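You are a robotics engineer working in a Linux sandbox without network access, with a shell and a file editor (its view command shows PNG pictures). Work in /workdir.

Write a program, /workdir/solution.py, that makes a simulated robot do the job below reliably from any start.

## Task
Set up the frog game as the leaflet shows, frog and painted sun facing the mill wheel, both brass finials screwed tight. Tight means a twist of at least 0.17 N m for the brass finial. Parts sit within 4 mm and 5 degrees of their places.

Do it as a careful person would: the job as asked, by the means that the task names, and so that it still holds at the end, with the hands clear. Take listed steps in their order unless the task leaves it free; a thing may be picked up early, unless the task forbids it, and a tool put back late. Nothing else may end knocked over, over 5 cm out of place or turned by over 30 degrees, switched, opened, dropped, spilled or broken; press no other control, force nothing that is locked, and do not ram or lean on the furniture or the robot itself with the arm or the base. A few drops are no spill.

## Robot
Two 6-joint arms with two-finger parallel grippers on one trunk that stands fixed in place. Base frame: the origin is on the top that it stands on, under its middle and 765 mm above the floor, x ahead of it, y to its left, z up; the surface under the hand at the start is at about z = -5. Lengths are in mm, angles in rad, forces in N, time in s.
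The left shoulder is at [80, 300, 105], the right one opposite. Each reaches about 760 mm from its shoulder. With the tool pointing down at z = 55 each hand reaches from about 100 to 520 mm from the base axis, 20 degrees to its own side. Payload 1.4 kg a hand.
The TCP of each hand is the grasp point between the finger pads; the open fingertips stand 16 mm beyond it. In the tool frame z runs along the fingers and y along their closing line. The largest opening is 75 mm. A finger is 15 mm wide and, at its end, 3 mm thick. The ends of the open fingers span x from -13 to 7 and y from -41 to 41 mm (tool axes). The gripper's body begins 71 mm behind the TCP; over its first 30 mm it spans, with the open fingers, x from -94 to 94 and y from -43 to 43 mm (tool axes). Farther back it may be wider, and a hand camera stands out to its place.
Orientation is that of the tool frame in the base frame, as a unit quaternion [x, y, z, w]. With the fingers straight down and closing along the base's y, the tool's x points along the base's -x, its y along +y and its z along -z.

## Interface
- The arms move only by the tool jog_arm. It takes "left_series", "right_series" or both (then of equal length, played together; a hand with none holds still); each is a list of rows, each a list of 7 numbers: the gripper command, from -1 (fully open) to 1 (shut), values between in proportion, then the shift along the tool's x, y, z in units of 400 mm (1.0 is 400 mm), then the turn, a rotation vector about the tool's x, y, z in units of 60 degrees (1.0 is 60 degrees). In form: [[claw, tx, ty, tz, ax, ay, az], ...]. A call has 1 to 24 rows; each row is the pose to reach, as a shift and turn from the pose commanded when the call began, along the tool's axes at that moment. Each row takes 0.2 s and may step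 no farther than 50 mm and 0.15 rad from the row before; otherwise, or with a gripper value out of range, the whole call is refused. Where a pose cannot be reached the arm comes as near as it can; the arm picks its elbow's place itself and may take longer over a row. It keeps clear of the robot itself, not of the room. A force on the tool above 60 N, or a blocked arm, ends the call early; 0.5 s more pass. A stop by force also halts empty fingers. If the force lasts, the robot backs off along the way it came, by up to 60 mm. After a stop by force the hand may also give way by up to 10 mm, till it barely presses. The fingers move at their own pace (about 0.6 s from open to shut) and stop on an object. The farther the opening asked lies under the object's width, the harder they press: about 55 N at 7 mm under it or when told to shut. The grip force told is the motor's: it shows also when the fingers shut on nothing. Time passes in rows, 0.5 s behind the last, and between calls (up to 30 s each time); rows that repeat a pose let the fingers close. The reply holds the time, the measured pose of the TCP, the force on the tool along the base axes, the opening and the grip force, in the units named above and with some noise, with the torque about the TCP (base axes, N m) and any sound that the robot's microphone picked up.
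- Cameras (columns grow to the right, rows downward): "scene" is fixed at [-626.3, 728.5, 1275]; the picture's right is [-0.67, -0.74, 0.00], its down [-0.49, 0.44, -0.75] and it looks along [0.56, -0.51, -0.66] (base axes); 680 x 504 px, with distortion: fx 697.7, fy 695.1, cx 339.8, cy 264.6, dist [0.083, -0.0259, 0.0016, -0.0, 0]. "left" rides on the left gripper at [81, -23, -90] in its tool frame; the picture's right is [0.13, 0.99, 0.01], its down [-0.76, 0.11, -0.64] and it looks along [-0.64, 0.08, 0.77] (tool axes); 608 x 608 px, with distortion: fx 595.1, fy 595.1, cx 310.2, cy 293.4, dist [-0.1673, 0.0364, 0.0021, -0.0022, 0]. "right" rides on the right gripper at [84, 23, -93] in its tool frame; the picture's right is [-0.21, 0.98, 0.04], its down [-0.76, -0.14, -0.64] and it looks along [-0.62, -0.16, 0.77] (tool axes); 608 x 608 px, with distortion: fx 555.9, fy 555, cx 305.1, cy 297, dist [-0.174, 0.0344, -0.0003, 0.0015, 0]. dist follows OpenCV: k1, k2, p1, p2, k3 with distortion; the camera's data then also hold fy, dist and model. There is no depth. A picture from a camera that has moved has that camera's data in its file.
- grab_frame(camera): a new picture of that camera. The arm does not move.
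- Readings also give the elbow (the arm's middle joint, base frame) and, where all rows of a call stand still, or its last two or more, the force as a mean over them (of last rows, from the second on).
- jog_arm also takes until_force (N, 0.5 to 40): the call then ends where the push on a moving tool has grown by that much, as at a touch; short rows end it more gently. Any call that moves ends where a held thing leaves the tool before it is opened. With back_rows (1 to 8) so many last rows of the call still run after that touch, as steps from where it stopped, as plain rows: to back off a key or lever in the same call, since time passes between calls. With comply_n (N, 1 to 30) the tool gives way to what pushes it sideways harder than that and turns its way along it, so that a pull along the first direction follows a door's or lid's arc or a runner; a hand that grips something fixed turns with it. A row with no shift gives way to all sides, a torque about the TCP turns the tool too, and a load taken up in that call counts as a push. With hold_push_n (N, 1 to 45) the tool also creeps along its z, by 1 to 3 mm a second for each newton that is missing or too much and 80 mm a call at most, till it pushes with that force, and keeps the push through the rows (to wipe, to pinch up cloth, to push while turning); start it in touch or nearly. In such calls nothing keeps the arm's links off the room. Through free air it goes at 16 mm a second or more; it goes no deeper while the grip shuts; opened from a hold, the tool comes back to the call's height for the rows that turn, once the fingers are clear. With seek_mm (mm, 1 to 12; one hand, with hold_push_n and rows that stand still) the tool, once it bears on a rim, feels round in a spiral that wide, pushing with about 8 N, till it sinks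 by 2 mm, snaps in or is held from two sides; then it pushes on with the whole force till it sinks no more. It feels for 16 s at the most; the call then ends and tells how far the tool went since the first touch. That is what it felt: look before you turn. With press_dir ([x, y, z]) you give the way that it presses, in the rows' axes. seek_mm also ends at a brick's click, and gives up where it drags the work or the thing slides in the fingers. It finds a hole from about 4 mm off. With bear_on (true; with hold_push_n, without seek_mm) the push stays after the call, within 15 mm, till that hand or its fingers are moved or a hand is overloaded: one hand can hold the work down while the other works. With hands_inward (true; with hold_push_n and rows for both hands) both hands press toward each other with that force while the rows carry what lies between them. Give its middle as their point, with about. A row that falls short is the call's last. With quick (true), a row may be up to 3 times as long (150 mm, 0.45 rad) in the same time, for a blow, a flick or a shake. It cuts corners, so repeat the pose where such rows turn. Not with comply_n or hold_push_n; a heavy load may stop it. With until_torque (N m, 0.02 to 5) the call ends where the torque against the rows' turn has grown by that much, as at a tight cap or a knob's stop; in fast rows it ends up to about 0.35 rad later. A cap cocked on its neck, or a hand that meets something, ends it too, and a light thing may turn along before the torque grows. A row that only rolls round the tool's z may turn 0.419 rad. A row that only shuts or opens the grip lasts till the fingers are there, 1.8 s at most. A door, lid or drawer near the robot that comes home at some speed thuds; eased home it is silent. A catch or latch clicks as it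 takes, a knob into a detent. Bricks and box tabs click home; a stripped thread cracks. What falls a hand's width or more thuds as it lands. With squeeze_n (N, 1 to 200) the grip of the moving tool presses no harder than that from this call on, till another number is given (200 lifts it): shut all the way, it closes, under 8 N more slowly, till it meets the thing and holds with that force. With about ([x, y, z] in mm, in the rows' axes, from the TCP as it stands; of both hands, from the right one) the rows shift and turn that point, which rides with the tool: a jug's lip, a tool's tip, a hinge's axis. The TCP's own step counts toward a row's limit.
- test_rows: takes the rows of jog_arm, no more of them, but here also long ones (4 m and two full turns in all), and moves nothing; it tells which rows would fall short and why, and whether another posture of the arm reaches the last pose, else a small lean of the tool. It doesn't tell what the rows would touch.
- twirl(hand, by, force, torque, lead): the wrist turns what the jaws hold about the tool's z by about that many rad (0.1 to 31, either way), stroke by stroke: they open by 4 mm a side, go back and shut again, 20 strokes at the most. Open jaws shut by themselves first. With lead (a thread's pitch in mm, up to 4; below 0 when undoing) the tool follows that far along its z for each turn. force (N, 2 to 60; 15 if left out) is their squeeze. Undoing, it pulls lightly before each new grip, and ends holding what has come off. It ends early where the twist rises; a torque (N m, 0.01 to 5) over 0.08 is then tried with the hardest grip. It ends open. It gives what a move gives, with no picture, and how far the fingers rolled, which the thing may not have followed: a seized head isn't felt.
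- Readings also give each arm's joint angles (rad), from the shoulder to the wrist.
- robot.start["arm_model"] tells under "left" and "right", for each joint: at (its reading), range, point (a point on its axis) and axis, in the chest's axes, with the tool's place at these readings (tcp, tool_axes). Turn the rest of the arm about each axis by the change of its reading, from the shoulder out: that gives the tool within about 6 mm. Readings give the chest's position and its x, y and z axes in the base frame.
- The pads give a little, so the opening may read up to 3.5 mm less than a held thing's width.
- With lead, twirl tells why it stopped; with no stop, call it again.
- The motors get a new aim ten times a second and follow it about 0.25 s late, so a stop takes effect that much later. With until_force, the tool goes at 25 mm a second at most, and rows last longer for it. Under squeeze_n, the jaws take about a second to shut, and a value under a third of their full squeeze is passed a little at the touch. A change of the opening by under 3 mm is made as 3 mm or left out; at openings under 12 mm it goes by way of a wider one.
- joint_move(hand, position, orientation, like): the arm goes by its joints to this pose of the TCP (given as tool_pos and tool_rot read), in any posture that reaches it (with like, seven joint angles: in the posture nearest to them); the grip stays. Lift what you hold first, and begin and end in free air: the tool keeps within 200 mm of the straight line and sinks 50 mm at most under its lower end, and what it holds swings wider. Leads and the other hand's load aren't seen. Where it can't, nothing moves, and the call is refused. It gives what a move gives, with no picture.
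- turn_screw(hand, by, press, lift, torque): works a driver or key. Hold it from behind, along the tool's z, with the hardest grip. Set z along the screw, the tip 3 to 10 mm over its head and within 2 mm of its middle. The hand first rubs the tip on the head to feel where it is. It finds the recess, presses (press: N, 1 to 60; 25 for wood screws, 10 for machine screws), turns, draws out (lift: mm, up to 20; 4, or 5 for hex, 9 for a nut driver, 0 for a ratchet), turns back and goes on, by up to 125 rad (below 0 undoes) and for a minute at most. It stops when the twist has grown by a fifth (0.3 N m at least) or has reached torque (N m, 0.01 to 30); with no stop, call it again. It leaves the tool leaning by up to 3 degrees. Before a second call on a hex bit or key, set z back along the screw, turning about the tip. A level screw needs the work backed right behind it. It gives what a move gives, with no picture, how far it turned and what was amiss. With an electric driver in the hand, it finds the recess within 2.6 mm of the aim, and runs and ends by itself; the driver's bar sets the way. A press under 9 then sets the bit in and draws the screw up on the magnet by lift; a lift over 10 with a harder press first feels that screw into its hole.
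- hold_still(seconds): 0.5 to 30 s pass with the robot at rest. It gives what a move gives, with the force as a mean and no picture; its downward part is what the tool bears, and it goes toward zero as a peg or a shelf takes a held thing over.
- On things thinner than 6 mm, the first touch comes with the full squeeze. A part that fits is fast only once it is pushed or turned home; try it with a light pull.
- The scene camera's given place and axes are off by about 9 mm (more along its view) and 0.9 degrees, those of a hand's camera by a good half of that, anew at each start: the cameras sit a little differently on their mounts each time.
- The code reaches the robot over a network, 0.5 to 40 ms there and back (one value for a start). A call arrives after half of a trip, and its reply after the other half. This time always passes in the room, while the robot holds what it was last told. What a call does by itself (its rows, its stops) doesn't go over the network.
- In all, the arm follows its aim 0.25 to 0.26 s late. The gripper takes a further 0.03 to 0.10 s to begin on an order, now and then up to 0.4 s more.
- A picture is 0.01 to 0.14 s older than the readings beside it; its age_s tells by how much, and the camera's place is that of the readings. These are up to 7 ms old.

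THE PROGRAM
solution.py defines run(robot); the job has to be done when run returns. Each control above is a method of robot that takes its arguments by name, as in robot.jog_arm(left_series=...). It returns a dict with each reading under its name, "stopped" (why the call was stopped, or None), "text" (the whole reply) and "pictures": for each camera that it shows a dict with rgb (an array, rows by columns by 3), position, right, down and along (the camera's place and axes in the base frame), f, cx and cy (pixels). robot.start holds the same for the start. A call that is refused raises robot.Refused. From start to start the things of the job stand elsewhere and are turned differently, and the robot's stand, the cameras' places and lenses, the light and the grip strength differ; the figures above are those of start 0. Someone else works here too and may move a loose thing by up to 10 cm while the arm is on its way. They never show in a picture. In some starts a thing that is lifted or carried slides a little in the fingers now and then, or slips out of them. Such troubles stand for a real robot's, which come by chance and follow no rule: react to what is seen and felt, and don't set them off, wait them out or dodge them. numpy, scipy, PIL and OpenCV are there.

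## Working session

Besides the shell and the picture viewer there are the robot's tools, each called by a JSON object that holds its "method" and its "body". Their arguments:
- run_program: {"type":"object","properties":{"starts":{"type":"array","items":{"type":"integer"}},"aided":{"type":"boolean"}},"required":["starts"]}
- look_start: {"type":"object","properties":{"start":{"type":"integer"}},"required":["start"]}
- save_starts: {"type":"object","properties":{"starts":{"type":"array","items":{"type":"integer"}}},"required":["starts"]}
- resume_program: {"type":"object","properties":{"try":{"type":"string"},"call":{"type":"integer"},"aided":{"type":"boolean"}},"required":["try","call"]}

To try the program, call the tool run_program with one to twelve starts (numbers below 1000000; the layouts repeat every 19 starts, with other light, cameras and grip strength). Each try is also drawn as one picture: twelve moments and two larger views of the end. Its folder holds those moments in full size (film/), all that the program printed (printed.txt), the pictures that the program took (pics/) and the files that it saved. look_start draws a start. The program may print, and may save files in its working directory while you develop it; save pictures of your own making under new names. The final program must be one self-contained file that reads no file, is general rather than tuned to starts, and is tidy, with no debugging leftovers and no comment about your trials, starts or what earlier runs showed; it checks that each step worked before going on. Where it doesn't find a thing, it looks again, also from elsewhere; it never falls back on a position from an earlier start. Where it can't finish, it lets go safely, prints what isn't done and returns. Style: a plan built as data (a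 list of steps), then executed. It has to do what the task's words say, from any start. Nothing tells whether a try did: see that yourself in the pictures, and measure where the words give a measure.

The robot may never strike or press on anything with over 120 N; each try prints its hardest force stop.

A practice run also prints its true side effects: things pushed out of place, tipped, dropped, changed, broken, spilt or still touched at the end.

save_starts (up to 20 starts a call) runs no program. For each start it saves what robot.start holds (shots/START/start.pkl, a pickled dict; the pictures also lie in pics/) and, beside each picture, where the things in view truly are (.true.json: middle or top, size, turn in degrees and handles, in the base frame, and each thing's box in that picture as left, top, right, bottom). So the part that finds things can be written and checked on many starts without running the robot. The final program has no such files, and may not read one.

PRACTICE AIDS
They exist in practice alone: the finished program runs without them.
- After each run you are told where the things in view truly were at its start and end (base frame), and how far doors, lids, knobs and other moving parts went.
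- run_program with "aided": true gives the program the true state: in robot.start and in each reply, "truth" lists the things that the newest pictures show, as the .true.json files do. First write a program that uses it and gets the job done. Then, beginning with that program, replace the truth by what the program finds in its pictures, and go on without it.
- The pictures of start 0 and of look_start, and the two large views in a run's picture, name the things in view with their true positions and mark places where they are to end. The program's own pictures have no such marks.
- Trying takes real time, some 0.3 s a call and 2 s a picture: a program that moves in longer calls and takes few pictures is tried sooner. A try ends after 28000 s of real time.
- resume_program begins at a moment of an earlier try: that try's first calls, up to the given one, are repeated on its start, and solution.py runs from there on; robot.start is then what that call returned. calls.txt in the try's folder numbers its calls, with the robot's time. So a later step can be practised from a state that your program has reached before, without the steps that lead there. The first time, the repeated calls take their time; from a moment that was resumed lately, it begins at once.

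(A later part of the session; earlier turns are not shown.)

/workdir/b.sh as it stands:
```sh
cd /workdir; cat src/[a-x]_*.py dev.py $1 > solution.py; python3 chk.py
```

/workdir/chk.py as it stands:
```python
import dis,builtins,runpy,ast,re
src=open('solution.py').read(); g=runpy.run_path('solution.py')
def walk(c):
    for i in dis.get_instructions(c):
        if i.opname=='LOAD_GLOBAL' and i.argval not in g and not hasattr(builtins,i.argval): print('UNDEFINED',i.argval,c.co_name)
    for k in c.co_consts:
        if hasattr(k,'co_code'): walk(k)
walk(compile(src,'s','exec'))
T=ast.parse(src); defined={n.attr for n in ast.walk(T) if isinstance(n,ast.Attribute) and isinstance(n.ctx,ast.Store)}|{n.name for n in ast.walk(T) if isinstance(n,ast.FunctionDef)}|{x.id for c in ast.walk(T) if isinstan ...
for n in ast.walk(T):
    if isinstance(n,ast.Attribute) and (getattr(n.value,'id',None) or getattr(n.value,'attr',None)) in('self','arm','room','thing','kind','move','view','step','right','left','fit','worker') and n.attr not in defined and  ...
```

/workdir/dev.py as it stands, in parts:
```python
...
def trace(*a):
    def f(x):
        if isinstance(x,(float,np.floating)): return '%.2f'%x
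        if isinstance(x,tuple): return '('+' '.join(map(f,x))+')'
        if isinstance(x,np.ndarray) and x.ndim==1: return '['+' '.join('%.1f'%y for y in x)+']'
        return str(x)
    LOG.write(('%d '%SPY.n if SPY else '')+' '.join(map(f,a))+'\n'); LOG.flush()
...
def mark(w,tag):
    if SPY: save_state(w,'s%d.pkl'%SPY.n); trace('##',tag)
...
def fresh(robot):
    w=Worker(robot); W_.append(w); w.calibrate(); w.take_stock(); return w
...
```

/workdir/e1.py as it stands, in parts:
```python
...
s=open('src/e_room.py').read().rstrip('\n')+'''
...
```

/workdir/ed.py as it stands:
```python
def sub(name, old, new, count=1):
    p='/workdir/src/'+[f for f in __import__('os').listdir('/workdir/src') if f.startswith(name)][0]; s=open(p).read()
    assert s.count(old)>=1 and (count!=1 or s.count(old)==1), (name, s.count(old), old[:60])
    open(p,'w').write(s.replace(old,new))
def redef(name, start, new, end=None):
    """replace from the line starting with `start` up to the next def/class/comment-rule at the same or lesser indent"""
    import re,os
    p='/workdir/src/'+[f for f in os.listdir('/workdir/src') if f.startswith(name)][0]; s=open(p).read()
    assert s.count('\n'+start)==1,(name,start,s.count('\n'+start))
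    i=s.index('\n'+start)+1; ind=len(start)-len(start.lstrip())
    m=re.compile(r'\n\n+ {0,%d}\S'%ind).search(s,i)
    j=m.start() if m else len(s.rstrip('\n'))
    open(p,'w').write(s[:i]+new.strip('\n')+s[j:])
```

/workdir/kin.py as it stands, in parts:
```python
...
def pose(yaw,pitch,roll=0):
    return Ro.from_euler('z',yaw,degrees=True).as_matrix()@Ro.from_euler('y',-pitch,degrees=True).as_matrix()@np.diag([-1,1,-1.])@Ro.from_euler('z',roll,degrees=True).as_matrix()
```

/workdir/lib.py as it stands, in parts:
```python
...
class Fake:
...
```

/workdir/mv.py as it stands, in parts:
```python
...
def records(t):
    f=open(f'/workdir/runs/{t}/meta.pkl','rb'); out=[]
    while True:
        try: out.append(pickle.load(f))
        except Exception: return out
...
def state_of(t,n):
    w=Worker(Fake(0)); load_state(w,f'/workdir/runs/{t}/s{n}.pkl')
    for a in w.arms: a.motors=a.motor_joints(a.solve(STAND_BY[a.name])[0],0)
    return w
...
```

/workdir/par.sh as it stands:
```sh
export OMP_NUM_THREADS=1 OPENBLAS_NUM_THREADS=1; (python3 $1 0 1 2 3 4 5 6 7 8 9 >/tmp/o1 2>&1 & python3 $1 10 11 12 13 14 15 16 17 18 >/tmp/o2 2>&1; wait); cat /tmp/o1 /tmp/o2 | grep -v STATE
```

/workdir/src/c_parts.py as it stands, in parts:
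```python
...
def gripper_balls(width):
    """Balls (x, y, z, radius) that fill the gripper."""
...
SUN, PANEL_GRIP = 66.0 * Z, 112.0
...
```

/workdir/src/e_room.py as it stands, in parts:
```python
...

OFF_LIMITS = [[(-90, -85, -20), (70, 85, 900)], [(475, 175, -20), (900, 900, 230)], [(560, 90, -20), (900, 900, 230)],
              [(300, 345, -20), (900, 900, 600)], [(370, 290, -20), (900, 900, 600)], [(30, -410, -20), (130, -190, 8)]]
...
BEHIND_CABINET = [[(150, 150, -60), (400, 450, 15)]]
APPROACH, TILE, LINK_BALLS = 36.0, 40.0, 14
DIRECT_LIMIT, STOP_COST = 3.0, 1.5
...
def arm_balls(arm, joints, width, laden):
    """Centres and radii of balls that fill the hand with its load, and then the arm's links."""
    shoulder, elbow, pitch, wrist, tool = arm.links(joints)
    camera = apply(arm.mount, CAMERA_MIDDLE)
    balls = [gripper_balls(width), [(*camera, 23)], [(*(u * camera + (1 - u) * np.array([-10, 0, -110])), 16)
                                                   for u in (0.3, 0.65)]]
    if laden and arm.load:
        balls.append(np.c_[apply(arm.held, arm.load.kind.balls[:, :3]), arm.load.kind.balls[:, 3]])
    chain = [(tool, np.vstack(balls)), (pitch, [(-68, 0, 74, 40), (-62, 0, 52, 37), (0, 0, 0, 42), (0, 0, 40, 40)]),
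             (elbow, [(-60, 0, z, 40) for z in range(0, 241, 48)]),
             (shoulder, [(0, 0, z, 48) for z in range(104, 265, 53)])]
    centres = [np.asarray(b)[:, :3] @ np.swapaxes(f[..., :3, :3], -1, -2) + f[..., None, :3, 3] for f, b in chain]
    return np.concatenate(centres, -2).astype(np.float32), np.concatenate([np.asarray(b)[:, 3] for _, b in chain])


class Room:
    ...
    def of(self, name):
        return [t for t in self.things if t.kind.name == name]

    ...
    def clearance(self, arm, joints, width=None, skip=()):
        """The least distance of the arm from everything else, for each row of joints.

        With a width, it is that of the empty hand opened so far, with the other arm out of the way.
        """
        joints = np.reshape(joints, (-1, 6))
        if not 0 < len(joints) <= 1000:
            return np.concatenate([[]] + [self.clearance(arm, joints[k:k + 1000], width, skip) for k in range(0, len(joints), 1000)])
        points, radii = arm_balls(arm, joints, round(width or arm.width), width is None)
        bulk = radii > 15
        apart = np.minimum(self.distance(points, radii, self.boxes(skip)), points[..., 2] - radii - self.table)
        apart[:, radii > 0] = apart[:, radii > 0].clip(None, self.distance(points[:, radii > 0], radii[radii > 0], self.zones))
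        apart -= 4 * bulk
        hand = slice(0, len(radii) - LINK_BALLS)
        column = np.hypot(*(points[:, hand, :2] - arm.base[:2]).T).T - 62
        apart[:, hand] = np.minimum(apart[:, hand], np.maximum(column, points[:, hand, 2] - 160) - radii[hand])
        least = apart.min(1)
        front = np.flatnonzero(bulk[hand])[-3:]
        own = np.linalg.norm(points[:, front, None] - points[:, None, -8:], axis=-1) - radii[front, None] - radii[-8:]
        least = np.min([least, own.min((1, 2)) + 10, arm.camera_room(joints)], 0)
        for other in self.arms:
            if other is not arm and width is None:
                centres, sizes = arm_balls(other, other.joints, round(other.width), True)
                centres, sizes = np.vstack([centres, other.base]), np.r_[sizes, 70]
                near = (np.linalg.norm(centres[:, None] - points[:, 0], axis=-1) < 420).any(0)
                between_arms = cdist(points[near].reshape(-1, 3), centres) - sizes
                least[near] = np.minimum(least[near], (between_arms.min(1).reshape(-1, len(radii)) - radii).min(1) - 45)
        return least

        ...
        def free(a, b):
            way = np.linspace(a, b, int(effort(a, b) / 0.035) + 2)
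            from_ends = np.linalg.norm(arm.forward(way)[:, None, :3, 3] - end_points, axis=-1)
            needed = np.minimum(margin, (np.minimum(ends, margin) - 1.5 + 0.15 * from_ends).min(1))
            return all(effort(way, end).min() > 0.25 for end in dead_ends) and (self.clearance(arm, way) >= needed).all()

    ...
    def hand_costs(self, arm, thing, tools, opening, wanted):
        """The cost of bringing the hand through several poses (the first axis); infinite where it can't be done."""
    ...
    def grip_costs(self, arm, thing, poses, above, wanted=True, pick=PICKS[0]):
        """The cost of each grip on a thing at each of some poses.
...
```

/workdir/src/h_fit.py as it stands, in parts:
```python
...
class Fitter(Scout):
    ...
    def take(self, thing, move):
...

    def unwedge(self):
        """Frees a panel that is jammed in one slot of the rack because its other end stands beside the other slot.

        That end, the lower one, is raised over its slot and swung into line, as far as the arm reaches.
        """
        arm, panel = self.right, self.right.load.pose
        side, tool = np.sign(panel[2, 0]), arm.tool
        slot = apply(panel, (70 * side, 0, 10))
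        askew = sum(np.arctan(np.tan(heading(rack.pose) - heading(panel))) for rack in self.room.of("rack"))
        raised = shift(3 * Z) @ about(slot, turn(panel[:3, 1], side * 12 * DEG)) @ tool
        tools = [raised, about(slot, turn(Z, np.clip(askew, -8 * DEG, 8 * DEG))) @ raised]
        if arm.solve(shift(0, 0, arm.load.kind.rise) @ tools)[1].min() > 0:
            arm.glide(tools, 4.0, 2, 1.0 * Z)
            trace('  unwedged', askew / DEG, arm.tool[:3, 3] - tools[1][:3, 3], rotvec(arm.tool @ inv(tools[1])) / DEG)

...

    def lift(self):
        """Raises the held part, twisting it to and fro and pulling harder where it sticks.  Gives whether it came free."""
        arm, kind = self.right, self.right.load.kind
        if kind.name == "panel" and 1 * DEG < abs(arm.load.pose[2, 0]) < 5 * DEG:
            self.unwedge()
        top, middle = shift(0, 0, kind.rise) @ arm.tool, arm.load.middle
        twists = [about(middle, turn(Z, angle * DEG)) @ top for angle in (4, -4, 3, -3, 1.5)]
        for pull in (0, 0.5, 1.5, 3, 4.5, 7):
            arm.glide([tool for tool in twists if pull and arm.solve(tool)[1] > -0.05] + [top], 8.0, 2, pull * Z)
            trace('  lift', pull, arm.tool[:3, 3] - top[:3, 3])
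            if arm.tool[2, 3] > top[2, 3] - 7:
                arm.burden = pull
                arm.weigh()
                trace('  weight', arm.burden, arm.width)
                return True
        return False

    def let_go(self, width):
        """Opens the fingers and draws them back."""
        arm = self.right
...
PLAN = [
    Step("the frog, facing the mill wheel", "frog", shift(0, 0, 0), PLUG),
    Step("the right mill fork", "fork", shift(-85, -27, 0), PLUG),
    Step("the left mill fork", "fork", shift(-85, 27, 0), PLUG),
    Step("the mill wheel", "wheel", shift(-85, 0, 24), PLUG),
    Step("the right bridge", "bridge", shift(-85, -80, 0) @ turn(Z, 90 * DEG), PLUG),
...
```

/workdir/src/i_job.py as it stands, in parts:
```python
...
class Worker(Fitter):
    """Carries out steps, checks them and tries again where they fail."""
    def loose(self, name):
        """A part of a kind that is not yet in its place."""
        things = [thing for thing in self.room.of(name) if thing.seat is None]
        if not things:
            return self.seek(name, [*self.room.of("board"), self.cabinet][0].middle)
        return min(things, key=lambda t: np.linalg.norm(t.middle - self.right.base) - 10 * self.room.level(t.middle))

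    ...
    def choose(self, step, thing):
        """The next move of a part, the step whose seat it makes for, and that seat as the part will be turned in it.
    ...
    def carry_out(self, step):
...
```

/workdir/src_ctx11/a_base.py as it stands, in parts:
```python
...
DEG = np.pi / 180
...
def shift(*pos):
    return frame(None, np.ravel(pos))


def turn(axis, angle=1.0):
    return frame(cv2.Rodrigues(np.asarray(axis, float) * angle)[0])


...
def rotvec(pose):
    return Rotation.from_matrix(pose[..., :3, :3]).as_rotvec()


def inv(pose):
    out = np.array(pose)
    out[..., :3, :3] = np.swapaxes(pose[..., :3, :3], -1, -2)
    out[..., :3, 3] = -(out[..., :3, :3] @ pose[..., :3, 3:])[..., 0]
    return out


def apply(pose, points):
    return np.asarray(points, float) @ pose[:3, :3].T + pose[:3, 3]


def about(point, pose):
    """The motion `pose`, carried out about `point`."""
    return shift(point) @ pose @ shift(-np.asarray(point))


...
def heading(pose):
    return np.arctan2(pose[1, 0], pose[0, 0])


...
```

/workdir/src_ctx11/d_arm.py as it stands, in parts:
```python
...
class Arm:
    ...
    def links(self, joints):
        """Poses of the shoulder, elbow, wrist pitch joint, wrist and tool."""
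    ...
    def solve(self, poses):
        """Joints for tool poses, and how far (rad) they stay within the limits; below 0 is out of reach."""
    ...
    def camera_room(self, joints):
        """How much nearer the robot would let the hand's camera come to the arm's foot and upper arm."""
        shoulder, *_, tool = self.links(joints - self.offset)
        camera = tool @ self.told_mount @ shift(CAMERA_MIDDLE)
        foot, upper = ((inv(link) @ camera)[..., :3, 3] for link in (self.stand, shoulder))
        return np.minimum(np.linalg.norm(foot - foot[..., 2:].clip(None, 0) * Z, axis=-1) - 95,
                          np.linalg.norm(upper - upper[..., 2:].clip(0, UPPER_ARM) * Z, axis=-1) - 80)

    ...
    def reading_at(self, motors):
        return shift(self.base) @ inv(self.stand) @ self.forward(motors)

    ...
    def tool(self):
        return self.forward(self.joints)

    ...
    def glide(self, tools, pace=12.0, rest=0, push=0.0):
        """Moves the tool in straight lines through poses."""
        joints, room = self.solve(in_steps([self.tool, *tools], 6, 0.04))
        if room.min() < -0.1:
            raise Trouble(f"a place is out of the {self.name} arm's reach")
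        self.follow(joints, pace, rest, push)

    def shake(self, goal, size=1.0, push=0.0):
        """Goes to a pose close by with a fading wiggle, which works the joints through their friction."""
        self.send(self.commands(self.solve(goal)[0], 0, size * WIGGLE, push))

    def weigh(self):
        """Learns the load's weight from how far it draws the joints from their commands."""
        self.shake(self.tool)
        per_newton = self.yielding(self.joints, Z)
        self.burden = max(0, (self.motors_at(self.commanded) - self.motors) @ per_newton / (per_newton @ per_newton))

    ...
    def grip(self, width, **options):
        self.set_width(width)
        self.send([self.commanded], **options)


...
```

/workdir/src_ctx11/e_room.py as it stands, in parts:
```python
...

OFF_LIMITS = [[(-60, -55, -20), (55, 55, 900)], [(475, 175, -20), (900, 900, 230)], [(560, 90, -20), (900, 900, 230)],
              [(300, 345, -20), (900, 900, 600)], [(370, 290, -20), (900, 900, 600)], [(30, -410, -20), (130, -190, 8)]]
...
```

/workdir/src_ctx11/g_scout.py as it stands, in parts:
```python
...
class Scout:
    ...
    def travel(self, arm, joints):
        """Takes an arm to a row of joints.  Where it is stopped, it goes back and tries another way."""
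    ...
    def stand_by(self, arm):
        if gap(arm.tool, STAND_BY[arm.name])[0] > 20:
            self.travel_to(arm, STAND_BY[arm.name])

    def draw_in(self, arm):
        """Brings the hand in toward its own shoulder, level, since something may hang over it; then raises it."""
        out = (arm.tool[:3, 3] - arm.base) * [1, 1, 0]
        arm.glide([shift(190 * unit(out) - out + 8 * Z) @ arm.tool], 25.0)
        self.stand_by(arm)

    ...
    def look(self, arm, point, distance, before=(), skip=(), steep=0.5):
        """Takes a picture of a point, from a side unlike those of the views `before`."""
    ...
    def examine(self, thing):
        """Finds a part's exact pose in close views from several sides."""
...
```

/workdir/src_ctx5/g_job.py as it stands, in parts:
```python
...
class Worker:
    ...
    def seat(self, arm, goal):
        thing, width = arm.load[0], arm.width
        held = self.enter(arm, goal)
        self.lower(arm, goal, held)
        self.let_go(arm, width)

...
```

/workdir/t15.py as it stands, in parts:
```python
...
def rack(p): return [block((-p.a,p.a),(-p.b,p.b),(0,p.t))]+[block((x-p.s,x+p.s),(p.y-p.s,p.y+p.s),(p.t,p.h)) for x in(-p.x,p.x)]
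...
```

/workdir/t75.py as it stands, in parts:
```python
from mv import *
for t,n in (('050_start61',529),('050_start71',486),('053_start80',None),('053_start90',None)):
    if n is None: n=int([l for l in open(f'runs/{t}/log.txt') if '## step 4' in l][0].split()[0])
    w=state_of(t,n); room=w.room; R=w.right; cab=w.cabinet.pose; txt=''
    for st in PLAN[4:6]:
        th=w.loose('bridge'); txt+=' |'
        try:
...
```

```bash
cd /workdir && cat > t81.py <<'E'
from t60 import *
for t in sys.argv[1:]:
    L=open(f'runs/{t}/log.txt').read().split('\n')
    n=int([l for l in L if '## step 8' in l][0].split()[0]); e=int([l for l in L if 'examine panel' in l][0].split()[0])
    w=state_of(t,n); room=w.room; R=w.right; cab=w.cabinet.pose; th=w.loose('panel'); K=th.kind; st=PLAN[8]
    th.pose=[r for r in records(t) if r[0]=='fit' and r[1]==e][-1][4]
    m,_,_=w.choose(st,th); T=th.pose@m.grip; rack=room.of('rack')[0].pose
    print(t,int(t[9:])%19,'skew in rack',(rack[:3,:3].T@rotvec(T@m.pick.skew@inv(T))/DEG).round(1),'grip tilt',round(np.arccos(-m.grip[2,2])/DEG),'cost %.1f'%m.cost,'goal',m.goal,'tilt %.1f'%(th.pose[2,0]/DEG),'askew %.1f'%(np.arctan(np.tan(heading(rack)-heading(th.pose)))/DEG),R.solve(T@m.pick.skew)[0].round(2))
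    goals=np.array([cab@st.seat@g for g in st.way.goals]); last=(room.grip_costs(R,th,goals,[20])+4*np.abs(goals[:,2,1:2])).min(0)
    for tilt in (0,3,6,9):
        row=[]
        for yaw in range(-12,22,3):
            tools=about(apply(th.pose,PANEL_GRIP*Z),turn(rack[:3,:3]@[tilt,0,yaw],DEG))@th.pose@K.grips
            c=room.hand_costs(R,th,[tools,tools@shift(0,0,-18),tools@shift(0,0,-36),shift(0,0,38)@tools],23,tools[:,2,2]<0)+last+K.costs
            row.append('%4.1f/%-3d'%(c.min(),np.arccos(-K.grips[c.argmin()][2,2])/DEG+.5) if c.min()<99 else '   .    ')
        print('  ',tilt,''.join(row))
E
python3 t81.py 054_start95 053_start76 054_start87 054_start97 053_start81 050_start64 050_start65 053_start92 053_start93 054_start96
```

```text
054_start95 0 skew in rack [8.  0.8 6. ] grip tilt 35 cost 4.1 goal 4 tilt 1.9 askew -5.5 [1.22 0.62 1.09 0.92 0.41 0.86]
   0    .       .       .       .       .       .       .     6.1/35  3.3/35  3.1/35  3.0/35  2.9/35 
   3    .       .       .       .       .     6.1/35  3.3/35  3.0/35  3.0/35  2.9/35  2.9/35  2.8/35 
   6    .       .       .     6.6/35  3.2/35  3.0/35  3.0/35  2.9/35  2.9/35  2.8/35  2.8/30  2.8/30 
   9    .       .     3.2/35  3.0/35  3.0/35  2.9/30  2.8/30  2.8/30  2.8/30  2.8/30  2.8/30  2.7/30 
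053_start76 0 skew in rack [0. 0. 0.] grip tilt 45 cost 3.1 goal 4 tilt 1.8 askew -5.6 [1.31 0.71 0.96 1.04 0.69 0.95]
   0    .       .       .     3.4/45  3.1/45  3.0/45  3.0/45  2.9/40  2.9/40  2.9/40  2.9/40  2.8/40 
   3    .       .     3.3/45  3.1/45  3.0/45  2.9/40  2.9/40  2.9/40  2.9/40  2.8/35  2.8/35  2.8/35 
   6  4.2/45  3.2/45  3.1/45  3.0/20  2.9/40  2.9/40  2.8/35  2.8/35  2.8/35  2.8/35  2.8/35  2.8/35 
   9  3.1/45  3.0/20  2.8/20  2.9/35  2.8/35  2.8/35  2.8/35  2.8/35  2.8/30  2.8/30  2.7/30  2.7/30 
054_start87 11 skew in rack [ 7.8 -0.8  6.2] grip tilt 40 cost 4.2 goal 4 tilt -1.9 askew 5.6 [1.15 0.66 1.05 0.95 0.48 0.96]
   0    .       .       .       .       .     5.0/50  3.4/50  3.2/45  3.1/45  3.1/45  3.0/40  3.0/40 
   3    .       .       .       .     3.8/50  3.3/45  3.1/45  3.1/45  3.0/40  3.0/40  2.9/40  2.9/40 
   6    .       .       .     3.5/45  3.2/45  3.1/45  3.0/40  3.0/40  2.9/40  2.9/40  2.9/40  2.9/35 
   9    .     6.1/50  3.3/45  3.1/45  3.0/40  3.0/40  2.9/40  2.9/40  2.9/35  2.9/35  2.8/35  2.8/35 
054_start97 2 skew in rack [ 5.7  0.1 -8.2] grip tilt 35 cost 5.5 goal 9 tilt 0.0 askew -0.0 [ 1.2   0.78  0.97  1.1   0.52 -1.93]
   0  8.6/45  4.9/40    .       .       .       .       .       .       .       .       .       .    
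   3  5.0/40  4.6/35    .       .       .       .       .       .       .       .       .     4.6/35 
   6  4.4/35  4.2/35    .       .       .       .       .       .     4.6/35  4.0/35  3.9/35  3.8/35 
   9  4.0/35  4.0/30  5.0/35    .       .       .     4.0/35  3.8/35  3.8/35  3.7/35  3.7/35  3.7/35 
053_start81 5 skew in rack [ 5.7 -0.   8.2] grip tilt 55 cost 4.4 goal 4 tilt -0.1 askew -0.0 [1.2  0.73 1.02 0.78 0.79 0.91]
   0    .       .       .       .       .     4.0/50  3.6/60  3.5/60  3.2/55  3.1/55  3.1/55  3.0/50 
   3    .       .       .       .     3.4/50  3.7/45  3.5/60  3.2/55  3.1/55  3.1/50  3.0/50  3.0/50 
   6    .       .       .     4.4/50  3.2/45  3.5/40  3.2/55  3.1/55  3.1/50  3.0/50  3.0/50  3.0/45 
   9    .       .       .     3.2/50  3.1/40  3.2/55  3.1/50  3.0/50  3.0/50  3.0/45  2.9/45  2.9/45 
050_start64 7 skew in rack [0. 0. 0.] grip tilt 60 cost 4.0 goal 7 tilt 0.0 askew 0.1 [1.3  0.79 0.95 0.8  0.91 0.86]
   0    .       .       .     4.6/60  4.0/60  3.7/55  3.5/55  3.5/55  3.4/50  3.3/50  3.3/50  3.3/45 
   3    .       .       .     3.7/40  3.7/55  3.5/55  3.5/50  3.4/50  3.3/50  3.3/45  3.2/45  3.2/45 
   6    .       .     4.0/40  3.5/40  3.5/55  3.4/50  3.3/50  3.3/45  3.2/45  3.2/45  3.2/45  3.1/45 
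   9    .     4.2/60  3.3/40  3.3/35  3.4/50  3.3/50  3.2/45  3.2/45  3.2/45  3.1/45  3.1/40  3.1/40 
050_start65 8 skew in rack [ 5.   0.  -8.7] grip tilt 30 cost 5.5 goal 8 tilt -0.1 askew 0.2 [ 1.21  0.79  0.9   1.16  0.43 -2.  ]
   0  4.8/45  4.6/40    .       .       .       .       .       .       .       .       .       .    
   3  4.3/40  4.4/35    .       .       .       .       .       .       .       .       .       .    
   6  4.0/35  4.2/30    .       .       .       .       .       .       .       .       .       .    
   9  3.8/30  4.1/25    .       .       .       .       .       .       .       .       .       .    
053_start92 16 skew in rack [0. 0. 0.] grip tilt 60 cost 3.6 goal 5 tilt 0.0 askew 0.0 [1.22 0.86 0.88 0.72 0.84 0.75]
   0    .       .       .       .     3.6/60  3.5/60  3.4/55  3.3/55  3.2/55  3.2/55  3.2/50  3.1/50 
   3    .       .       .     3.7/60  3.5/60  3.4/55  3.3/55  3.2/55  3.2/50  3.2/50  3.1/50  3.1/50 
   6    .     3.7/50  3.8/60  3.5/60  3.4/55  3.3/55  3.2/55  3.2/50  3.1/50  3.1/50  3.1/50  3.1/45 
   9    .     3.5/45  3.5/60  3.4/55  3.3/55  3.2/50  3.2/50  3.1/50  3.1/50  3.1/45  3.0/45  3.0/45 
053_start93 17 skew in rack [ 9.1 -0.   4.2] grip tilt 25 cost 4.7 goal 6 tilt -0.2 askew 0.2 [ 1.11  0.77  0.91  1.17  0.36 -1.91]
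   0    .       .       .       .       .     4.3/45  4.0/40  4.1/35    .       .       .       .    
   3    .       .       .       .     4.4/45  4.0/40  3.8/35  3.9/30    .       .       .       .    
   6    .       .       .     4.6/45  4.0/40  3.7/35  3.6/30  3.9/25    .       .       .     4.9/35 
   9    .       .       .     4.0/40  3.7/35  3.5/30  3.5/25  3.9/25    .     4.5/35  4.3/35  4.3/35 
054_start96 1 skew in rack [ 7.7 -0.   6.4] grip tilt 40 cost 4.1 goal 4 tilt 0.1 askew 0.1 [1.12 0.64 1.04 0.96 0.52 0.94]
   0    .       .       .       .     4.1/50  3.2/50  3.1/50  3.1/50  3.0/45  3.0/45  2.9/45  2.9/40 
   3    .       .       .     3.7/50  3.2/50  3.1/50  3.0/45  3.0/45  2.9/45  2.9/40  2.9/40  2.9/40 
   6    .       .     3.6/50  3.2/50  3.1/45  3.0/45  2.9/45  2.9/40  2.9/40  2.9/40  2.8/40  2.8/40 
   9    .     3.4/50  3.2/50  2.9/25  3.0/45  2.9/40  2.9/40  2.9/40  2.8/35  2.8/35  2.8/35  2.8/35 
```

```bash
cd /workdir && cat > t82.py <<'E'
from t60 import *
for t in sys.argv[1:]:
    L=open(f'runs/{t}/log.txt').read().split('\n')
    n=int([l for l in L if '## step 8' in l][0].split()[0]); e=int([l for l in L if 'examine panel' in l][0].split()[0])
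    w=state_of(t,n); room=w.room; R=w.right; cab=w.cabinet.pose; th=w.loose('panel'); K=th.kind; st=PLAN[8]
    th.pose=[r for r in records(t) if r[0]=='fit' and r[1]==e][-1][4]
    goals=np.array([cab@st.seat@g for g in st.way.goals]); last=(room.grip_costs(R,th,goals,[20])+4*np.abs(goals[:,2,1:2])).min(0)
    print(t,R.offset/DEG,room.zones[0][1].ravel())
    for k,g in enumerate(K.grips):
        if last[k]<99:
            T=th.pose@g; q,r=R.solve([T,T@shift(0,0,-36),shift(0,0,38)@T])
            if r.min()>-.3: print('  %4.0f %2.0f last %.1f'%(np.arctan2(g[0,2],-g[2,2])/DEG,g[1,1],last[k]),r,room.clearance(R,q,18,[th]).round(0),q[0])
print(R.range)
E
python3 t82.py 054_start95 053_start76 054_start87
```

```text
054_start95 [ 1.66  0.28  0.03  0.33 -0.64 -3.97] [-90 -85 -20  70  85 900]
    60  1 last 2.7 [0.59 0.55 0.59] [-17. -33. -18.] [1.38 0.58 1.32 0.63 0.94 0.88]
    55  1 last 2.5 [0.67 0.64 0.61] [-11. -26. -12.] [1.36 0.61 1.22 0.77 0.86 0.91]
    50 -1 last 2.4 [0.07 0.16 0.07] [-30. -45. -31.] [ 1.45  0.62  1.42  0.72  0.82 -2.05]
    50  1 last 2.3 [0.64 0.52 0.46] [ -4. -19.  -7.] [1.33 0.65 1.11 0.9  0.77 0.94]
    45 -1 last 2.3 [0.09 0.16 0.09] [-26. -40. -27.] [ 1.43  0.63  1.34  0.83  0.74 -2.04]
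    45  1 last 2.3 [0.52 0.39 0.29] [ -5. -11.  -9.] [1.31 0.7  0.98 1.02 0.69 0.95]
    40 -1 last 2.3 [0.1  0.16 0.1 ] [-22. -35. -23.] [ 1.41  0.65  1.26  0.93  0.66 -2.02]
    40  1 last 2.3 [0.39 0.26 0.  ] [ -4. -13.  -2.] [1.28 0.77 0.83 1.15 0.61 0.96]
    35 -1 last 2.2 [0.11 0.16 0.11] [-18. -29. -17.] [ 1.39  0.67  1.17  1.03  0.57 -2.02]
    35  1 last 2.3 [ 0.2  -0.01 -0.28] [ 2. -4.  4.] [1.26 0.86 0.64 1.29 0.53 0.97]
    30 -1 last 2.2 [0.11 0.15 0.1 ] [-15. -22. -18.] [ 1.37  0.7   1.07  1.13  0.49 -2.02]
    25 -1 last 2.2 [0.1  0.13 0.1 ] [-16. -21. -18.] [ 1.35  0.74  0.96  1.24  0.4  -2.03]
    20 -1 last 2.2 [ 0.09  0.01 -0.07] [-14. -19. -10.] [ 1.33  0.79  0.82  1.35  0.32 -2.04]
    15 -1 last 2.2 [ 0.05 -0.23 -0.27] [-7. -9. -5.] [ 1.3   0.88  0.64  1.49  0.24 -2.06]
053_start76 [ 1.71  0.2  -0.05  0.4  -0.72 -4.03] [-60 -55 -20  55  55 900]
    60  1 last 2.7 [0.59 0.56 0.59] [  2. -13.   4.] [1.38 0.58 1.31 0.65 0.93 0.88]
    55  1 last 2.5 [0.67 0.62 0.59] [ 6. -5.  7.] [1.36 0.62 1.21 0.79 0.85 0.91]
    50 -1 last 2.4 [0.08 0.16 0.07] [-16. -28. -14.] [ 1.45  0.62  1.41  0.74  0.82 -2.05]
    50  1 last 2.3 [0.63 0.5  0.45] [12. -0. 12.] [1.33 0.66 1.09 0.91 0.77 0.94]
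    45 -1 last 2.3 [0.09 0.17 0.09] [-12. -22. -11.] [ 1.43  0.63  1.33  0.85  0.74 -2.04]
    45  1 last 2.3 [0.51 0.38 0.26] [18.  6. 19.] [1.31 0.71 0.96 1.04 0.69 0.95]
    40 -1 last 2.3 [0.1  0.16 0.1 ] [ -8. -18.  -7.] [ 1.42  0.65  1.25  0.95  0.65 -2.03]
    40  1 last 2.3 [ 0.37  0.24 -0.08] [23. 14. 18.] [1.28 0.78 0.81 1.17 0.61 0.96]
    35 -1 last 2.2 [0.11 0.16 0.11] [ -3. -13.  -3.] [ 1.4   0.67  1.16  1.05  0.57 -2.02]
    35  1 last 2.3 [ 0.16 -0.12 -0.29] [24. 15. 25.] [1.26 0.88 0.6  1.32 0.53 0.97]
    30 -1 last 2.2 [0.11 0.15 0.1 ] [ 3. -7.  3.] [ 1.37  0.7   1.06  1.15  0.48 -2.02]
    25 -1 last 2.2 [0.1  0.13 0.09] [10.  1.  9.] [ 1.35  0.75  0.94  1.25  0.4  -2.03]
    20 -1 last 2.2 [ 0.09 -0.01 -0.12] [14.  6.  8.] [ 1.33  0.8   0.8   1.37  0.32 -2.04]
    15 -1 last 2.2 [ 0.03 -0.24 -0.28] [15. 10. 15.] [ 1.3   0.89  0.61  1.51  0.24 -2.06]
054_start87 [ 2.44  0.1  -0.26 -1.63  0.72  1.54] [-90 -85 -20  70  85 900]
    55  1 last 2.7 [0.48 0.33 0.3 ] [ 3. -8.  2.] [1.25 0.75 0.97 1.02 0.84 1.06]
    50 -1 last 2.5 [0.13 0.2  0.12] [-15. -23. -14.] [ 1.35  0.74  1.19  0.96  0.79 -1.91]
    50  1 last 2.5 [0.37 0.22 0.08] [ 7. -4. 10.] [1.23 0.8  0.85 1.14 0.76 1.07]
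    45 -1 last 2.4 [0.13 0.2  0.13] [-13. -20. -12.] [ 1.33  0.75  1.12  1.05  0.71 -1.9 ]
    45  1 last 2.4 [ 0.25  0.07 -0.25] [14.  6. 14.] [1.2  0.86 0.69 1.26 0.67 1.08]
    40 -1 last 2.3 [0.13 0.18 0.13] [-10. -18. -10.] [ 1.31  0.77  1.04  1.13  0.62 -1.9 ]
    35 -1 last 2.3 [0.12 0.14 0.1 ] [ -6. -14.  -5.] [ 1.29  0.8   0.94  1.22  0.53 -1.91]
    30 -1 last 2.3 [ 0.11  0.02 -0.04] [-1. -7.  3.] [ 1.27  0.83  0.83  1.32  0.45 -1.92]
    25 -1 last 2.3 [ 0.08 -0.19 -0.24] [6. 1. 6.] [ 1.24  0.89  0.69  1.43  0.36 -1.93]
[[-2.58  3.02]
 [-1.54  2.06]
 [ 0.03  3.05]
 [-1.54  1.54]
 [-1.54  1.54]
 [-2.06  2.06]]
```

```bash
cd /workdir && grep -l test_rows ex*.py; cat $(grep -l test_rows ex*.py | sort -V | tail -1)
```

```text
ex18.py
class Leant(BaseException): pass
def rows_for(arm,Q):
    o=inv(arm.commanded); S=[o@p for p in arm.reading_at(np.array(Q))]
    return [[-1.0,*map(float,s[:3,3]/400),*map(float,rotvec(s)/(60*DEG))] for s in S]
def main(robot):
    w=fresh(robot); R=w.right
    jog=robot.jog_arm; armed=[True]
    def watch(**k):
        r=jog(**k)
        if 'leant' in r['text'] and armed[0]:
            armed[0]=False; R.note(r); trace('LEANT',r['text']); raise Leant()
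        return r
    robot.jog_arm=watch
    try: w.carry_out(PLAN[0])
    except Leant:
        trace('joints',str(R.joints),str(R.motors),str(R.motors_at(R.commanded))); mark(w,'leant'); V=[]
        for _ in range(4):
            try: V.append(w.look(w.left,apply(R.tool,(-44,0,-110)),330,V,steep=0.1))
            except Trouble as e: trace(e)
        R.commanded=R.read
        R.glide([shift(30,30,50)@R.tool])
    w.stand_by(w.left); w.stand_by(R)
    w.travel(R,np.array([0,-0.3,2.0,0.6,0,0.]))
    out=[]
    for yaw,wy,roll in ((0,0,0),(0.9,0,0),(0,0.7,0),(0,0,1.5)):
      for e in (2.0,2.3,2.6,2.8,3.0):
        for p in (-0.6,0,0.5,1.0,1.4):
            Q=[[yaw,s,e,p,wy,roll] for s in np.linspace(-0.3,-1.45,24)]
            try: t=robot.robot.test_rows(right_series=rows_for(R,Q))['text']
            except Exception as x: t='EXC '+str(x)
            out.append((Q,t))
    pickle.dump(out,open('scan.pkl','wb'))
```

```bash
cd /workdir && cat > ex19.py <<'E'
def rows_for(arm,Q):
    o=inv(arm.commanded); S=[o@p for p in arm.reading_at(np.array(Q))]
    return [[-1.0,*map(float,s[:3,3]/400),*map(float,rotvec(s)/(60*DEG))] for s in S]
def main(robot):
    w=Worker(robot); R=w.right
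    for a in w.arms: w.draw_in(a)
    w.travel(R,np.array([0.7,-0.3,2.0,0.9,0,0.]))
    out=[]
    for q in ([-0.43,2.65,0.94,0.51,-1.52],[-0.43,2.65,0.94,0.51,1.52],[-0.43,2.65,0.94,0,-1.52],[-0.3,2.5,0.94,0.51,-1.52],[-0.2,2.2,1.1,0,0],[0,2.0,1.1,0,0],[0.2,1.8,1.1,0,0],[0.2,1.3,1.1,0,0],[0.6,1.3,0.6,0.9,0.9],[0.7,1.0,1.0,0.7,0.95],[0.84,1.14,1.4,0,0],[0.6,1.8,0.7,0,0],[0.3,2.2,0.6,0,1.5],[0.3,2.2,0.6,0,0],[0.9,0.6,1.0,0,0],[0.1,1.0,1.0,0,0]):
        for a,b in ((0.7,2.3),(1.2,1.8)):
            Q=[[y,*q] for y in np.linspace(a,b,24)]
            try: t=robot.robot.test_rows(right_series=rows_for(R,Q))['text']
            except Exception as x: t='EXC '+str(x)
            out.append((Q,t))
    pickle.dump(out,open('scan.pkl','wb'))
E
sh b.sh ex19.py
```

```text
ATTR? min 1356
ATTR? min 991
ATTR? clip 1357
```

{"method": "run_program", "body": {"starts": [90], "aided": true}}

```text
start 90: the program ran to its end; ended at 13 s after 37 calls; force stops 0; side effects: none; picture: runs/055_start90/film.png
truly, at the start (base frame, mm): frog game cabinet middle [357.0, -353.0, 30.0], turned -102.0 degrees; grooved post middle [247.0, -134.0, 77.0], turned 163.0 degrees; side fence middle [341.0, -32.0, 63.0], turned -102.0 degrees; mill fork middle [243.0, -522.0, 34.0], turned -102.0 degrees; arched bridge middle [15.0, -672.0, 12.0], turned -35.0 degrees; grooved post middle [384.0, -164.0, 77.0], turned 164.0 degrees; side fence middle [328.0, -90.0, 63.0], turned -102.0 degrees; mill fork middle [254.0, -563.0, 33.0], turned 67.0 degrees; arched bridge middle [148.0, -713.0, 16.0], turned 145.0 degrees; sun panel middle [354.0, 27.0, 76.0], turned -12.0 degrees; mill wheel middle [280.0, -620.0, 23.0], turned -154.0 degrees; brass frog middle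 [-7.0, -485.0, 20.0], turned 167.0 degrees; brass finial middle [381.0, -557.0, 24.0], turned -134.0 degrees; brass finial middle [275.0, -690.0, 24.0], turned -53.0 degrees; crown capper middle [456.0, 348.0, 184.0], turned -12.0 degrees; capper bell middle [452.0, 333.0, 264.0], slid to -0.0 (shut 0.0, open 20.0)
truly, at the end (base frame, mm): frog game cabinet middle [357.0, -353.0, 30.0], turned -102.0 degrees; grooved post middle [247.0, -134.0, 77.0], turned 163.0 degrees; side fence middle [341.0, -32.0, 63.0], turned -102.0 degrees; mill fork middle [243.0, -522.0, 34.0], turned -102.0 degrees; arched bridge middle [15.0, -672.0, 12.0], turned -35.0 degrees; grooved post middle [384.0, -164.0, 77.0], turned 164.0 degrees; side fence middle [328.0, -90.0, 63.0], turned -102.0 degrees; mill fork middle [254.0, -563.0, 33.0], turned 67.0 degrees; arched bridge middle [148.0, -713.0, 16.0], turned 145.0 degrees; sun panel middle [354.0, 27.0, 76.0], turned -12.0 degrees; mill wheel middle [280.0, -620.0, 23.0], turned -154.0 degrees; brass frog middle [-7.0, -485.0, 20.0], turned 167.0 degrees; brass finial middle [381.0, -557.0, 24.0], turned -134.0 degrees; brass finial middle [275.0, -690.0, 24.0], turned -53.0 degrees; fence board middle [335.0, -61.0, 18.0], turned -102.0 degrees; capper bell middle [452.0, 333.0, 264.0], slid to -0.0 (shut 0.0, open 20.0)
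truly, parts that move: capper bell slides from 0 (shut) to 20 (open) mm: -0 at the start, -0 to -0 on the way, -0 at the end
```

```bash
cd /workdir && cat > t83.py <<'E'
from lib import *
import re
w=Worker(Fake(0)); R=w.right
O=pickle.load(open('runs/055_start90/scan.pkl','rb')); print(O[0][1][:600])
for Q,t in O:
    m=re.findall(r'[Rr]ows? (\d+)',t); Q=np.array(Q)
    if not m or 'short' not in t: k=None
    else: k=int(m[0])-1
    P,r=arm_balls(R,Q,75,False); d=np.hypot(P[...,0],P[...,1])-r
    j=d.min(1).argmin() if k is None else k; b=d[j].argmin()
    print(Q[0],k,'yaw %.2f'%Q[j,0],'d',d[max(j-1,0)].min().round(0),d[j].min().round(0),'ball',b-len(r),P[j,b].round(0),r[b], re.findall(r'would meet [^;]*|limit|reach',t)[:1])
E
python3 t83.py
```

```text
right hand would fall short: row 7, 8, 9, 10, 11, 12, 13, 14, 15, 16, 17, 18, 19, 20, 21, 22, 23, 24 (row 7: the arm would meet the robot's body; short by 16.0 mm and 0.087 rad; no clear posture reaches the last pose from here; it does with the tool turned by [-0.175, -0.14, -0.122] rad about the base axes)
[ 0.7  -0.43  2.65  0.94  0.51 -1.52] 6 yaw 1.12 d 163.0 149.0 ball -14 [ 151. -113.  169.] 40.0 ["would meet the robot's body"]
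[ 1.2  -0.43  2.65  0.94  0.51 -1.52] 0 yaw 1.20 d 132.0 132.0 ball -14 [ 135. -106.  169.] 40.0 ["would meet the robot's body"]
[ 0.7  -0.43  2.65  0.94  0.51  1.52] 6 yaw 1.12 d 114.0 109.0 ball -17 [  50. -122.   47.] 23.0 ["would meet the robot's body"]
[ 1.2  -0.43  2.65  0.94  0.51  1.52] 0 yaw 1.20 d 105.0 105.0 ball -17 [  36. -123.   47.] 23.0 ["would meet the robot's body"]
[ 0.7  -0.43  2.65  0.94  0.   -1.52] 0 yaw 0.70 d 217.0 217.0 ball -33 [  96. -208.   67.] 13.0 ["would meet the robot's body"]
[ 1.2  -0.43  2.65  0.94  0.   -1.52] 0 yaw 1.20 d 126.0 126.0 ball -34 [  92. -104.   65.] 13.0 ["would meet the robot's body"]
[ 0.7  -0.3   2.5   0.94  0.51 -1.52] None yaw 1.74 d 28.0 23.0 ball -14 [ 18. -60. 188.] 40.0 ['reach']
[ 1.2  -0.3   2.5   0.94  0.51 -1.52] None yaw 1.77 d 23.0 22.0 ball -14 [ 11. -62. 188.] 40.0 ['reach']
[ 0.7 -0.2  2.2  1.1  0.   0. ] 16 yaw 1.81 d -19.0 -16.0 ball -14 [ -9. -22. 245.] 40.0 ["would meet the robot's body"]
[ 1.2 -0.2  2.2  1.1  0.   0. ] 23 yaw 1.80 d -20.0 -18.0 ball -14 [ -5. -21. 245.] 40.0 ["would meet the robot's body"]
[0.7 0.  2.  1.1 0.  0. ] 13 yaw 1.60 d 4.0 -14.0 ball -29 [ -0.   4. 169.] 18.0 ["would meet the robot's body"]
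[1.2 0.  2.  1.1 0.  0. ] 14 yaw 1.57 d 3.0 -5.0 ball -29 [ 12.   6. 169.] 18.0 ["would meet the robot's body"]
[0.7 0.2 1.8 1.1 0.  0. ] 12 yaw 1.53 d 23.0 3.0 ball -21 [ 21.  -5. 161.] 18.0 ["would meet the robot's body"]
[1.2 0.2 1.8 1.1 0.  0. ] 12 yaw 1.51 d 17.0 9.0 ball -21 [ 27.  -4. 161.] 18.0 ["would meet the robot's body"]
[0.7 0.2 1.3 1.1 0.  0. ] 11 yaw 1.47 d 65.0 47.0 ball -17 [ 63. -30. 253.] 23.0 ['would meet the other arm']
[1.2 0.2 1.3 1.1 0.  0. ] 11 yaw 1.49 d 48.0 42.0 ball -17 [ 57. -30. 253.] 23.0 ['would meet the other arm']
[0.7 0.6 1.3 0.6 0.9 0.9] 12 yaw 1.53 d 52.0 33.0 ball -8 [ 70. -21. 349.] 40.0 ['would meet the other arm']
[1.2 0.6 1.3 0.6 0.9 0.9] 13 yaw 1.54 d 39.0 32.0 ball -8 [ 69. -21. 349.] 40.0 ['would meet the other arm']
[0.7  0.7  1.   1.   0.7  0.95] 11 yaw 1.47 d 72.0 51.0 ball -8 [ 91.  -9. 354.] 40.0 ['would meet the other arm']
[1.2  0.7  1.   1.   0.7  0.95] 10 yaw 1.46 d 60.0 53.0 ball -8 [ 92.  -9. 354.] 40.0 ['would meet the other arm']
[0.7  0.84 1.14 1.4  0.   0.  ] 12 yaw 1.53 d 44.0 23.0 ball -17 [ 46.   2. 136.] 23.0 ['would meet the other arm']
[1.2  0.84 1.14 1.4  0.   0.  ] 13 yaw 1.54 d 29.0 21.0 ball -17 [ 44.   2. 136.] 23.0 ['would meet the other arm']
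[0.7 0.6 1.8 0.7 0.  0. ] 13 yaw 1.60 d 32.0 11.0 ball -7 [ 50.  10. 257.] 40.0 ["would meet the robot's body"]
[1.2 0.6 1.8 0.7 0.  0. ] 14 yaw 1.57 d 31.0 23.0 ball -7 [ 62.  11. 257.] 40.0 ["would meet the robot's body"]
[0.7 0.3 2.2 0.6 0.  1.5] 9 yaw 1.33 d 26.0 15.0 ball -17 [ 4. 38. 59.] 23.0 ["would meet the robot's body"]
[1.2 0.3 2.2 0.6 0.  1.5] 1 yaw 1.23 d 40.0 33.0 ball -17 [38. 42. 59.] 23.0 ["would meet the robot's body"]
[0.7 0.3 2.2 0.6 0.  0. ] 11 yaw 1.47 d 45.0 24.0 ball -25 [42.  3. 43.] 18.0 ["would meet the robot's body"]
[1.2 0.3 2.2 0.6 0.  0. ] 9 yaw 1.43 d 41.0 33.0 ball -25 [51.  3. 43.] 18.0 ["would meet the robot's body"]
[0.7 0.9 0.6 1.  0.  0. ] 11 yaw 1.47 d 72.0 54.0 ball -9 [ 89. -31. 332.] 40.0 ['would meet the other arm']
[1.2 0.9 0.6 1.  0.  0. ] 9 yaw 1.43 d 69.0 62.0 ball -9 [ 97. -32. 332.] 40.0 ['would meet the other arm']
[0.7 0.1 1.  1.  0.  0. ] 11 yaw 1.47 d 63.0 43.0 ball -17 [ 65. -10. 346.] 23.0 ['would meet the other arm']
[1.2 0.1 1.  1.  0.  0. ] 10 yaw 1.46 d 52.0 44.0 ball -17 [ 67. -10. 346.] 23.0 ['would meet the other arm']
```

```bash
cd /workdir && cat > t84.py <<'E'
from lib import *
w=Worker(Fake(0)); R=w.right
for q in ([1.1,-0.43,2.65,0.94,0.51,-1.52],[1.1,-0.43,2.65,0.94,0,-1.52],[1.1,-0.3,2.5,0.94,0.51,-1.52]):
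    P,r=arm_balls(R,np.array(q),75,False); P=P[:-14]; r=r[:-14]; d=np.maximum(np.hypot(*(P[:,:2]-R.base[:2]).T)-62,P[:,2]-160)-r; k=d.argmin(); print(d[k],k-len(r),P[k]-R.base,r[k],R.camera_room(np.array(q)))
E
python3 t84.py; grep -h "meet the" runs/05[034]*/log.txt | cut -c1-150; grep -h "DEAD END" runs/05[034]*/log.txt
```

```text
10.54435364617872 -15 [ 48.95  76.17 -20.26] 18.0 102.9271131543635
8.622921508066256 -11 [ 37.92  80.1  -13.6 ] 18.0 75.7782235066442
47.62479130085369 -15 [ 65.83 109.34  -4.36] 18.0 127.05802868646697
455 ! None ["right hand out of reach, approached as far as the arm can: row 1 (row 1: the arm would meet the robot's body; short by 9.0 mm and 0.087 r
457 ! None ["right hand out of reach, approached as far as the arm can: row 1 (row 1: the arm would meet the robot's body; short by 37.0 mm and 0.017 
190 ! None ["right hand out of reach, approached as far as the arm can: row 2 (row 2: the arm would meet the robot's body; short by 10.0 mm and 0.0 ra
193 ! None ["right hand out of reach, approached as far as the arm can: row 2 (row 2: the arm would meet the robot's body; short by 12.0 mm and 0.0 ra
194 ! None ["right hand out of reach, approached as far as the arm can: row 1 (row 1: the arm would meet the robot's body; short by 22.0 mm and 0.105 
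494 ! None ["right hand out of reach, approached as far as the arm can: row 18 (row 18: the arm would meet the robot's body; short by 15.0 mm and 0.0 
504 ! None ["right hand out of reach, approached as far as the arm can: row 14 (row 14: the arm would meet the robot's body; short by 4.0 mm and 0.052
455 DEAD END right [-0.1 -1.1 2.8 0.4 -0.0 -0.1] [-0.9 -0.2 2.5 0.4 0.6 -1.2]
457 DEAD END right [-0.1 -1.1 2.8 0.4 -0.0 -0.1] [-0.9 -0.0 2.2 0.6 0.7 -0.4]
194 DEAD END right [1.5 -1.1 2.8 0.7 0.0 -0.7] [1.3 -0.5 2.3 1.1 -0.1 -0.9]
494 DEAD END right [2.1 -0.4 2.6 1.0 0.5 -1.5] [2.1 -0.4 2.6 0.9 0.5 -1.5]
504 DEAD END right [2.1 -0.5 2.6 1.0 0.5 -1.5] [2.1 -0.4 2.6 0.9 0.5 -1.5]
```

```bash
cd /workdir && python3 - <<'E'
from ed import *
sub('e','[(-90, -85, -20), (70, 85, 900)]','[(-60, -55, -20), (55, 55, 900)]')
sub('e','''    """Centres and radii of balls that fill the hand with its load, and then the arm's links."""''','''    """Centres and radii of balls that fill the hand's camera, the gripper with its load, and the arm's links."""''')
sub('e','''    balls = [gripper_balls(width), [(*camera, 23)], [(*(u * camera + (1 - u) * np.array([-10, 0, -110])), 16)
                                                   for u in (0.3, 0.65)]]
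''','''    balls = [[(*(u * camera + (1 - u) * np.array([-10, 0, -110])), r) for u, r in ((0.3, 16), (0.65, 16), (1, 23))],
             gripper_balls(width)]
''')
sub('e','''        hand = slice(0, len(radii) - LINK_BALLS)
        column = np.hypot(*(points[:, hand, :2] - arm.base[:2]).T).T - 62
        apart[:, hand] = np.minimum(apart[:, hand], np.maximum(column, points[:, hand, 2] - 160) - radii[hand])
        least = apart.min(1)
        front = np.flatnonzero(bulk[hand])[-3:]
        own = np.linalg.norm(points[:, front, None] - points[:, None, -8:], axis=-1) - radii[front, None] - radii[-8:]
        least = np.min([least, own.min((1, 2)) + 10, arm.camera_room(joints)], 0)
''','''        hand = points[:, HAND_BALLS] - arm.base
        foot = np.maximum(np.hypot(hand[..., 0], hand[..., 1]) - 84, hand[..., 2] - 55) - radii[HAND_BALLS]
        own = np.linalg.norm(points[:, :3, None] - points[:, None, -8:], axis=-1) - radii[:3, None] - radii[-8:]
        least = np.min([apart.min(1), foot.min(1), own.min((1, 2)) + 10, arm.camera_room(joints)], 0)
''')
sub('e','APPROACH, TILE, LINK_BALLS = 36.0, 40.0, 14','APPROACH, TILE, HAND_BALLS = 36.0, 40.0, slice(3, -14)')
redef('h','    def unwedge','''    def unwedge(self):
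        """Frees a panel that is jammed in one slot of the rack because its other end stands beside the other slot.

        That end, the lower one, is raised above its slot, as far as the arm reaches.
        """
        arm, panel = self.right, self.taken_from
        side = np.sign(panel[2, 0])
        tools = [shift(2 * Z) @ panel @ about((70 * side, 0, 10), turn(Y, side * angle * DEG)) @ inv(arm.held)
                 for angle in range(0, 15, 2)]
        arm.glide([tool for tool in tools if arm.solve(tool)[1] > 0], 4.0, 2, 1.0 * Z)
        trace('  unwedged', arm.solve(tools)[1], arm.tool[:3, 3] - tools[-1][:3, 3], rotvec(arm.tool @ inv(tools[-1])) / DEG)''')
redef('h','    def lift','''    def lift(self):
        """Raises the held part, twisting it to and fro and pulling harder where it sticks.  Gives whether it came free."""
        arm, kind = self.right, self.right.load.kind
        top, middle = shift(0, 0, kind.rise) @ arm.tool, arm.load.middle
        twists = [about(middle, turn(Z, angle * DEG)) @ top for angle in (4, -4, 3, -3, 1.5)]
        for pull in (0, 0.5, 1.5, 3, 4.5, 7) if kind.small else (0, 0.5, 1, 1.5, 2, 2):
            if kind.name == "panel" and 1 * DEG < abs(self.taken_from[2, 0]) < 5 * DEG:
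                self.unwedge()
            arm.glide([tool for tool in twists if pull and arm.solve(tool)[1] > -0.05] + [top], 8.0, 2, pull * Z)
            trace('  lift', pull, arm.tool[:3, 3] - top[:3, 3])
            if not kind.small:
                arm.shake(top)  # Without the pull, a rack that hangs on draws the hand down.
                trace('  bare', arm.tool[:3, 3] - top[:3, 3], arm.width)
            if arm.tool[2, 3] > top[2, 3] - (7 if kind.small else 10):
                arm.burden = pull * kind.small
                arm.weigh()
                trace('  weight', arm.burden, arm.width)
                return True
        return False''')
E
cat > ex20.py <<'E'
def main(robot):
    w=fresh(robot)
    for k in (6,7): w.carry_out(PLAN[k])
    mark(w,'step 8'); st=PLAN[8]; th=w.loose('panel'); w.examine(th); move,_,_=w.choose(st,th); trace(' move',move.cost,move.pick.cost)
    w.take(th,move); w.stand_by(w.right); w.look(w.left,w.room.of('rack')[0].middle,330)
E
sh b.sh ex20.py; sh par.sh t8.py; python3 t75.py
```

```text
ATTR? min 1353
ATTR? min 991
ATTR? clip 1354
0 n29 n23 7s
1 fro525:[44 20/20 p1.2 2.0] n29 n17 6s
2 pan545:[6 35/55 p1.2 5.5]x0 g9 n19 n15 5s
3 n29 n31 10s
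4 bri371:V[11 0/0 4.8]V[58 30/60 1.8][16 10/10 1.0] n30 n31 27s
5 pan561:[6 55/60 p1.2 4.4]x0 g4 n29 n19 6s
6 whe490:[31 38/36 p1.2 2.6] n29 n27 7s
7 n23 n17 6s
8 whe521:[31 22/20 p1.2 1.9] bri365:[58 29/70 p1.2 4.2] pan547:[6 30/50 p1.2 5.5]x0 g8 n23 n17 6s
9 whe603:[36 31/33 p1.2 4.9][31 7/20 0.6] bri423:[58 30/60 p1.8 4.0] n25 n25 6s
206
10 fro228:[44 2/0 p1.2 2.2] bri394:V[58 30/60 2.2][16 10/10 0.8] n31 n25 9s
11 whe528:[31 14/22 p0.5 2.0] n29 n21 6s
12 fro557:[44 20/20 p1.2 4.1][44 10/10 0.6] n25 n25 5s
13 n26 n27 5s
14 fro186:[55 32/30 7.2][44 54/40 p1.8 3.3] bri421:V[58 30/30 4.9]V[58 30/60 1.9][16 10/10 0.9] n31 n31 19s
15 n27 n29 6s
16 whe537:[31 16/22 p1.2 3.2] n25 n17 5s
17 pan542:[6 25/43 p1.2 4.7]x0 g6 n29 n27 7s
18 whe490:[31 11/20 p0.5 2.5] bri350:[58 30/60 p1.8 4.1] n23 n21 7s
206
050_start61  |V[11 0/0 4.8]V[58 30/60 1.8][16 10/10 1.0] |[16 10/10 0.7]
050_start71  |V[58 31/30 4.8]V[58 30/60 1.9][16 10/10 0.8] |[11 13/0 4.8][58 30/60 1.9]
053_start80  |V[11 1/0 4.9]V[58 30/60 1.8][16 10/10 1.0] |[16 10/10 0.7]
053_start90  |V[58 30/30 4.9]V[58 30/60 1.9][16 10/10 0.8] |[11 12/0 4.8][58 30/60 1.9]
```

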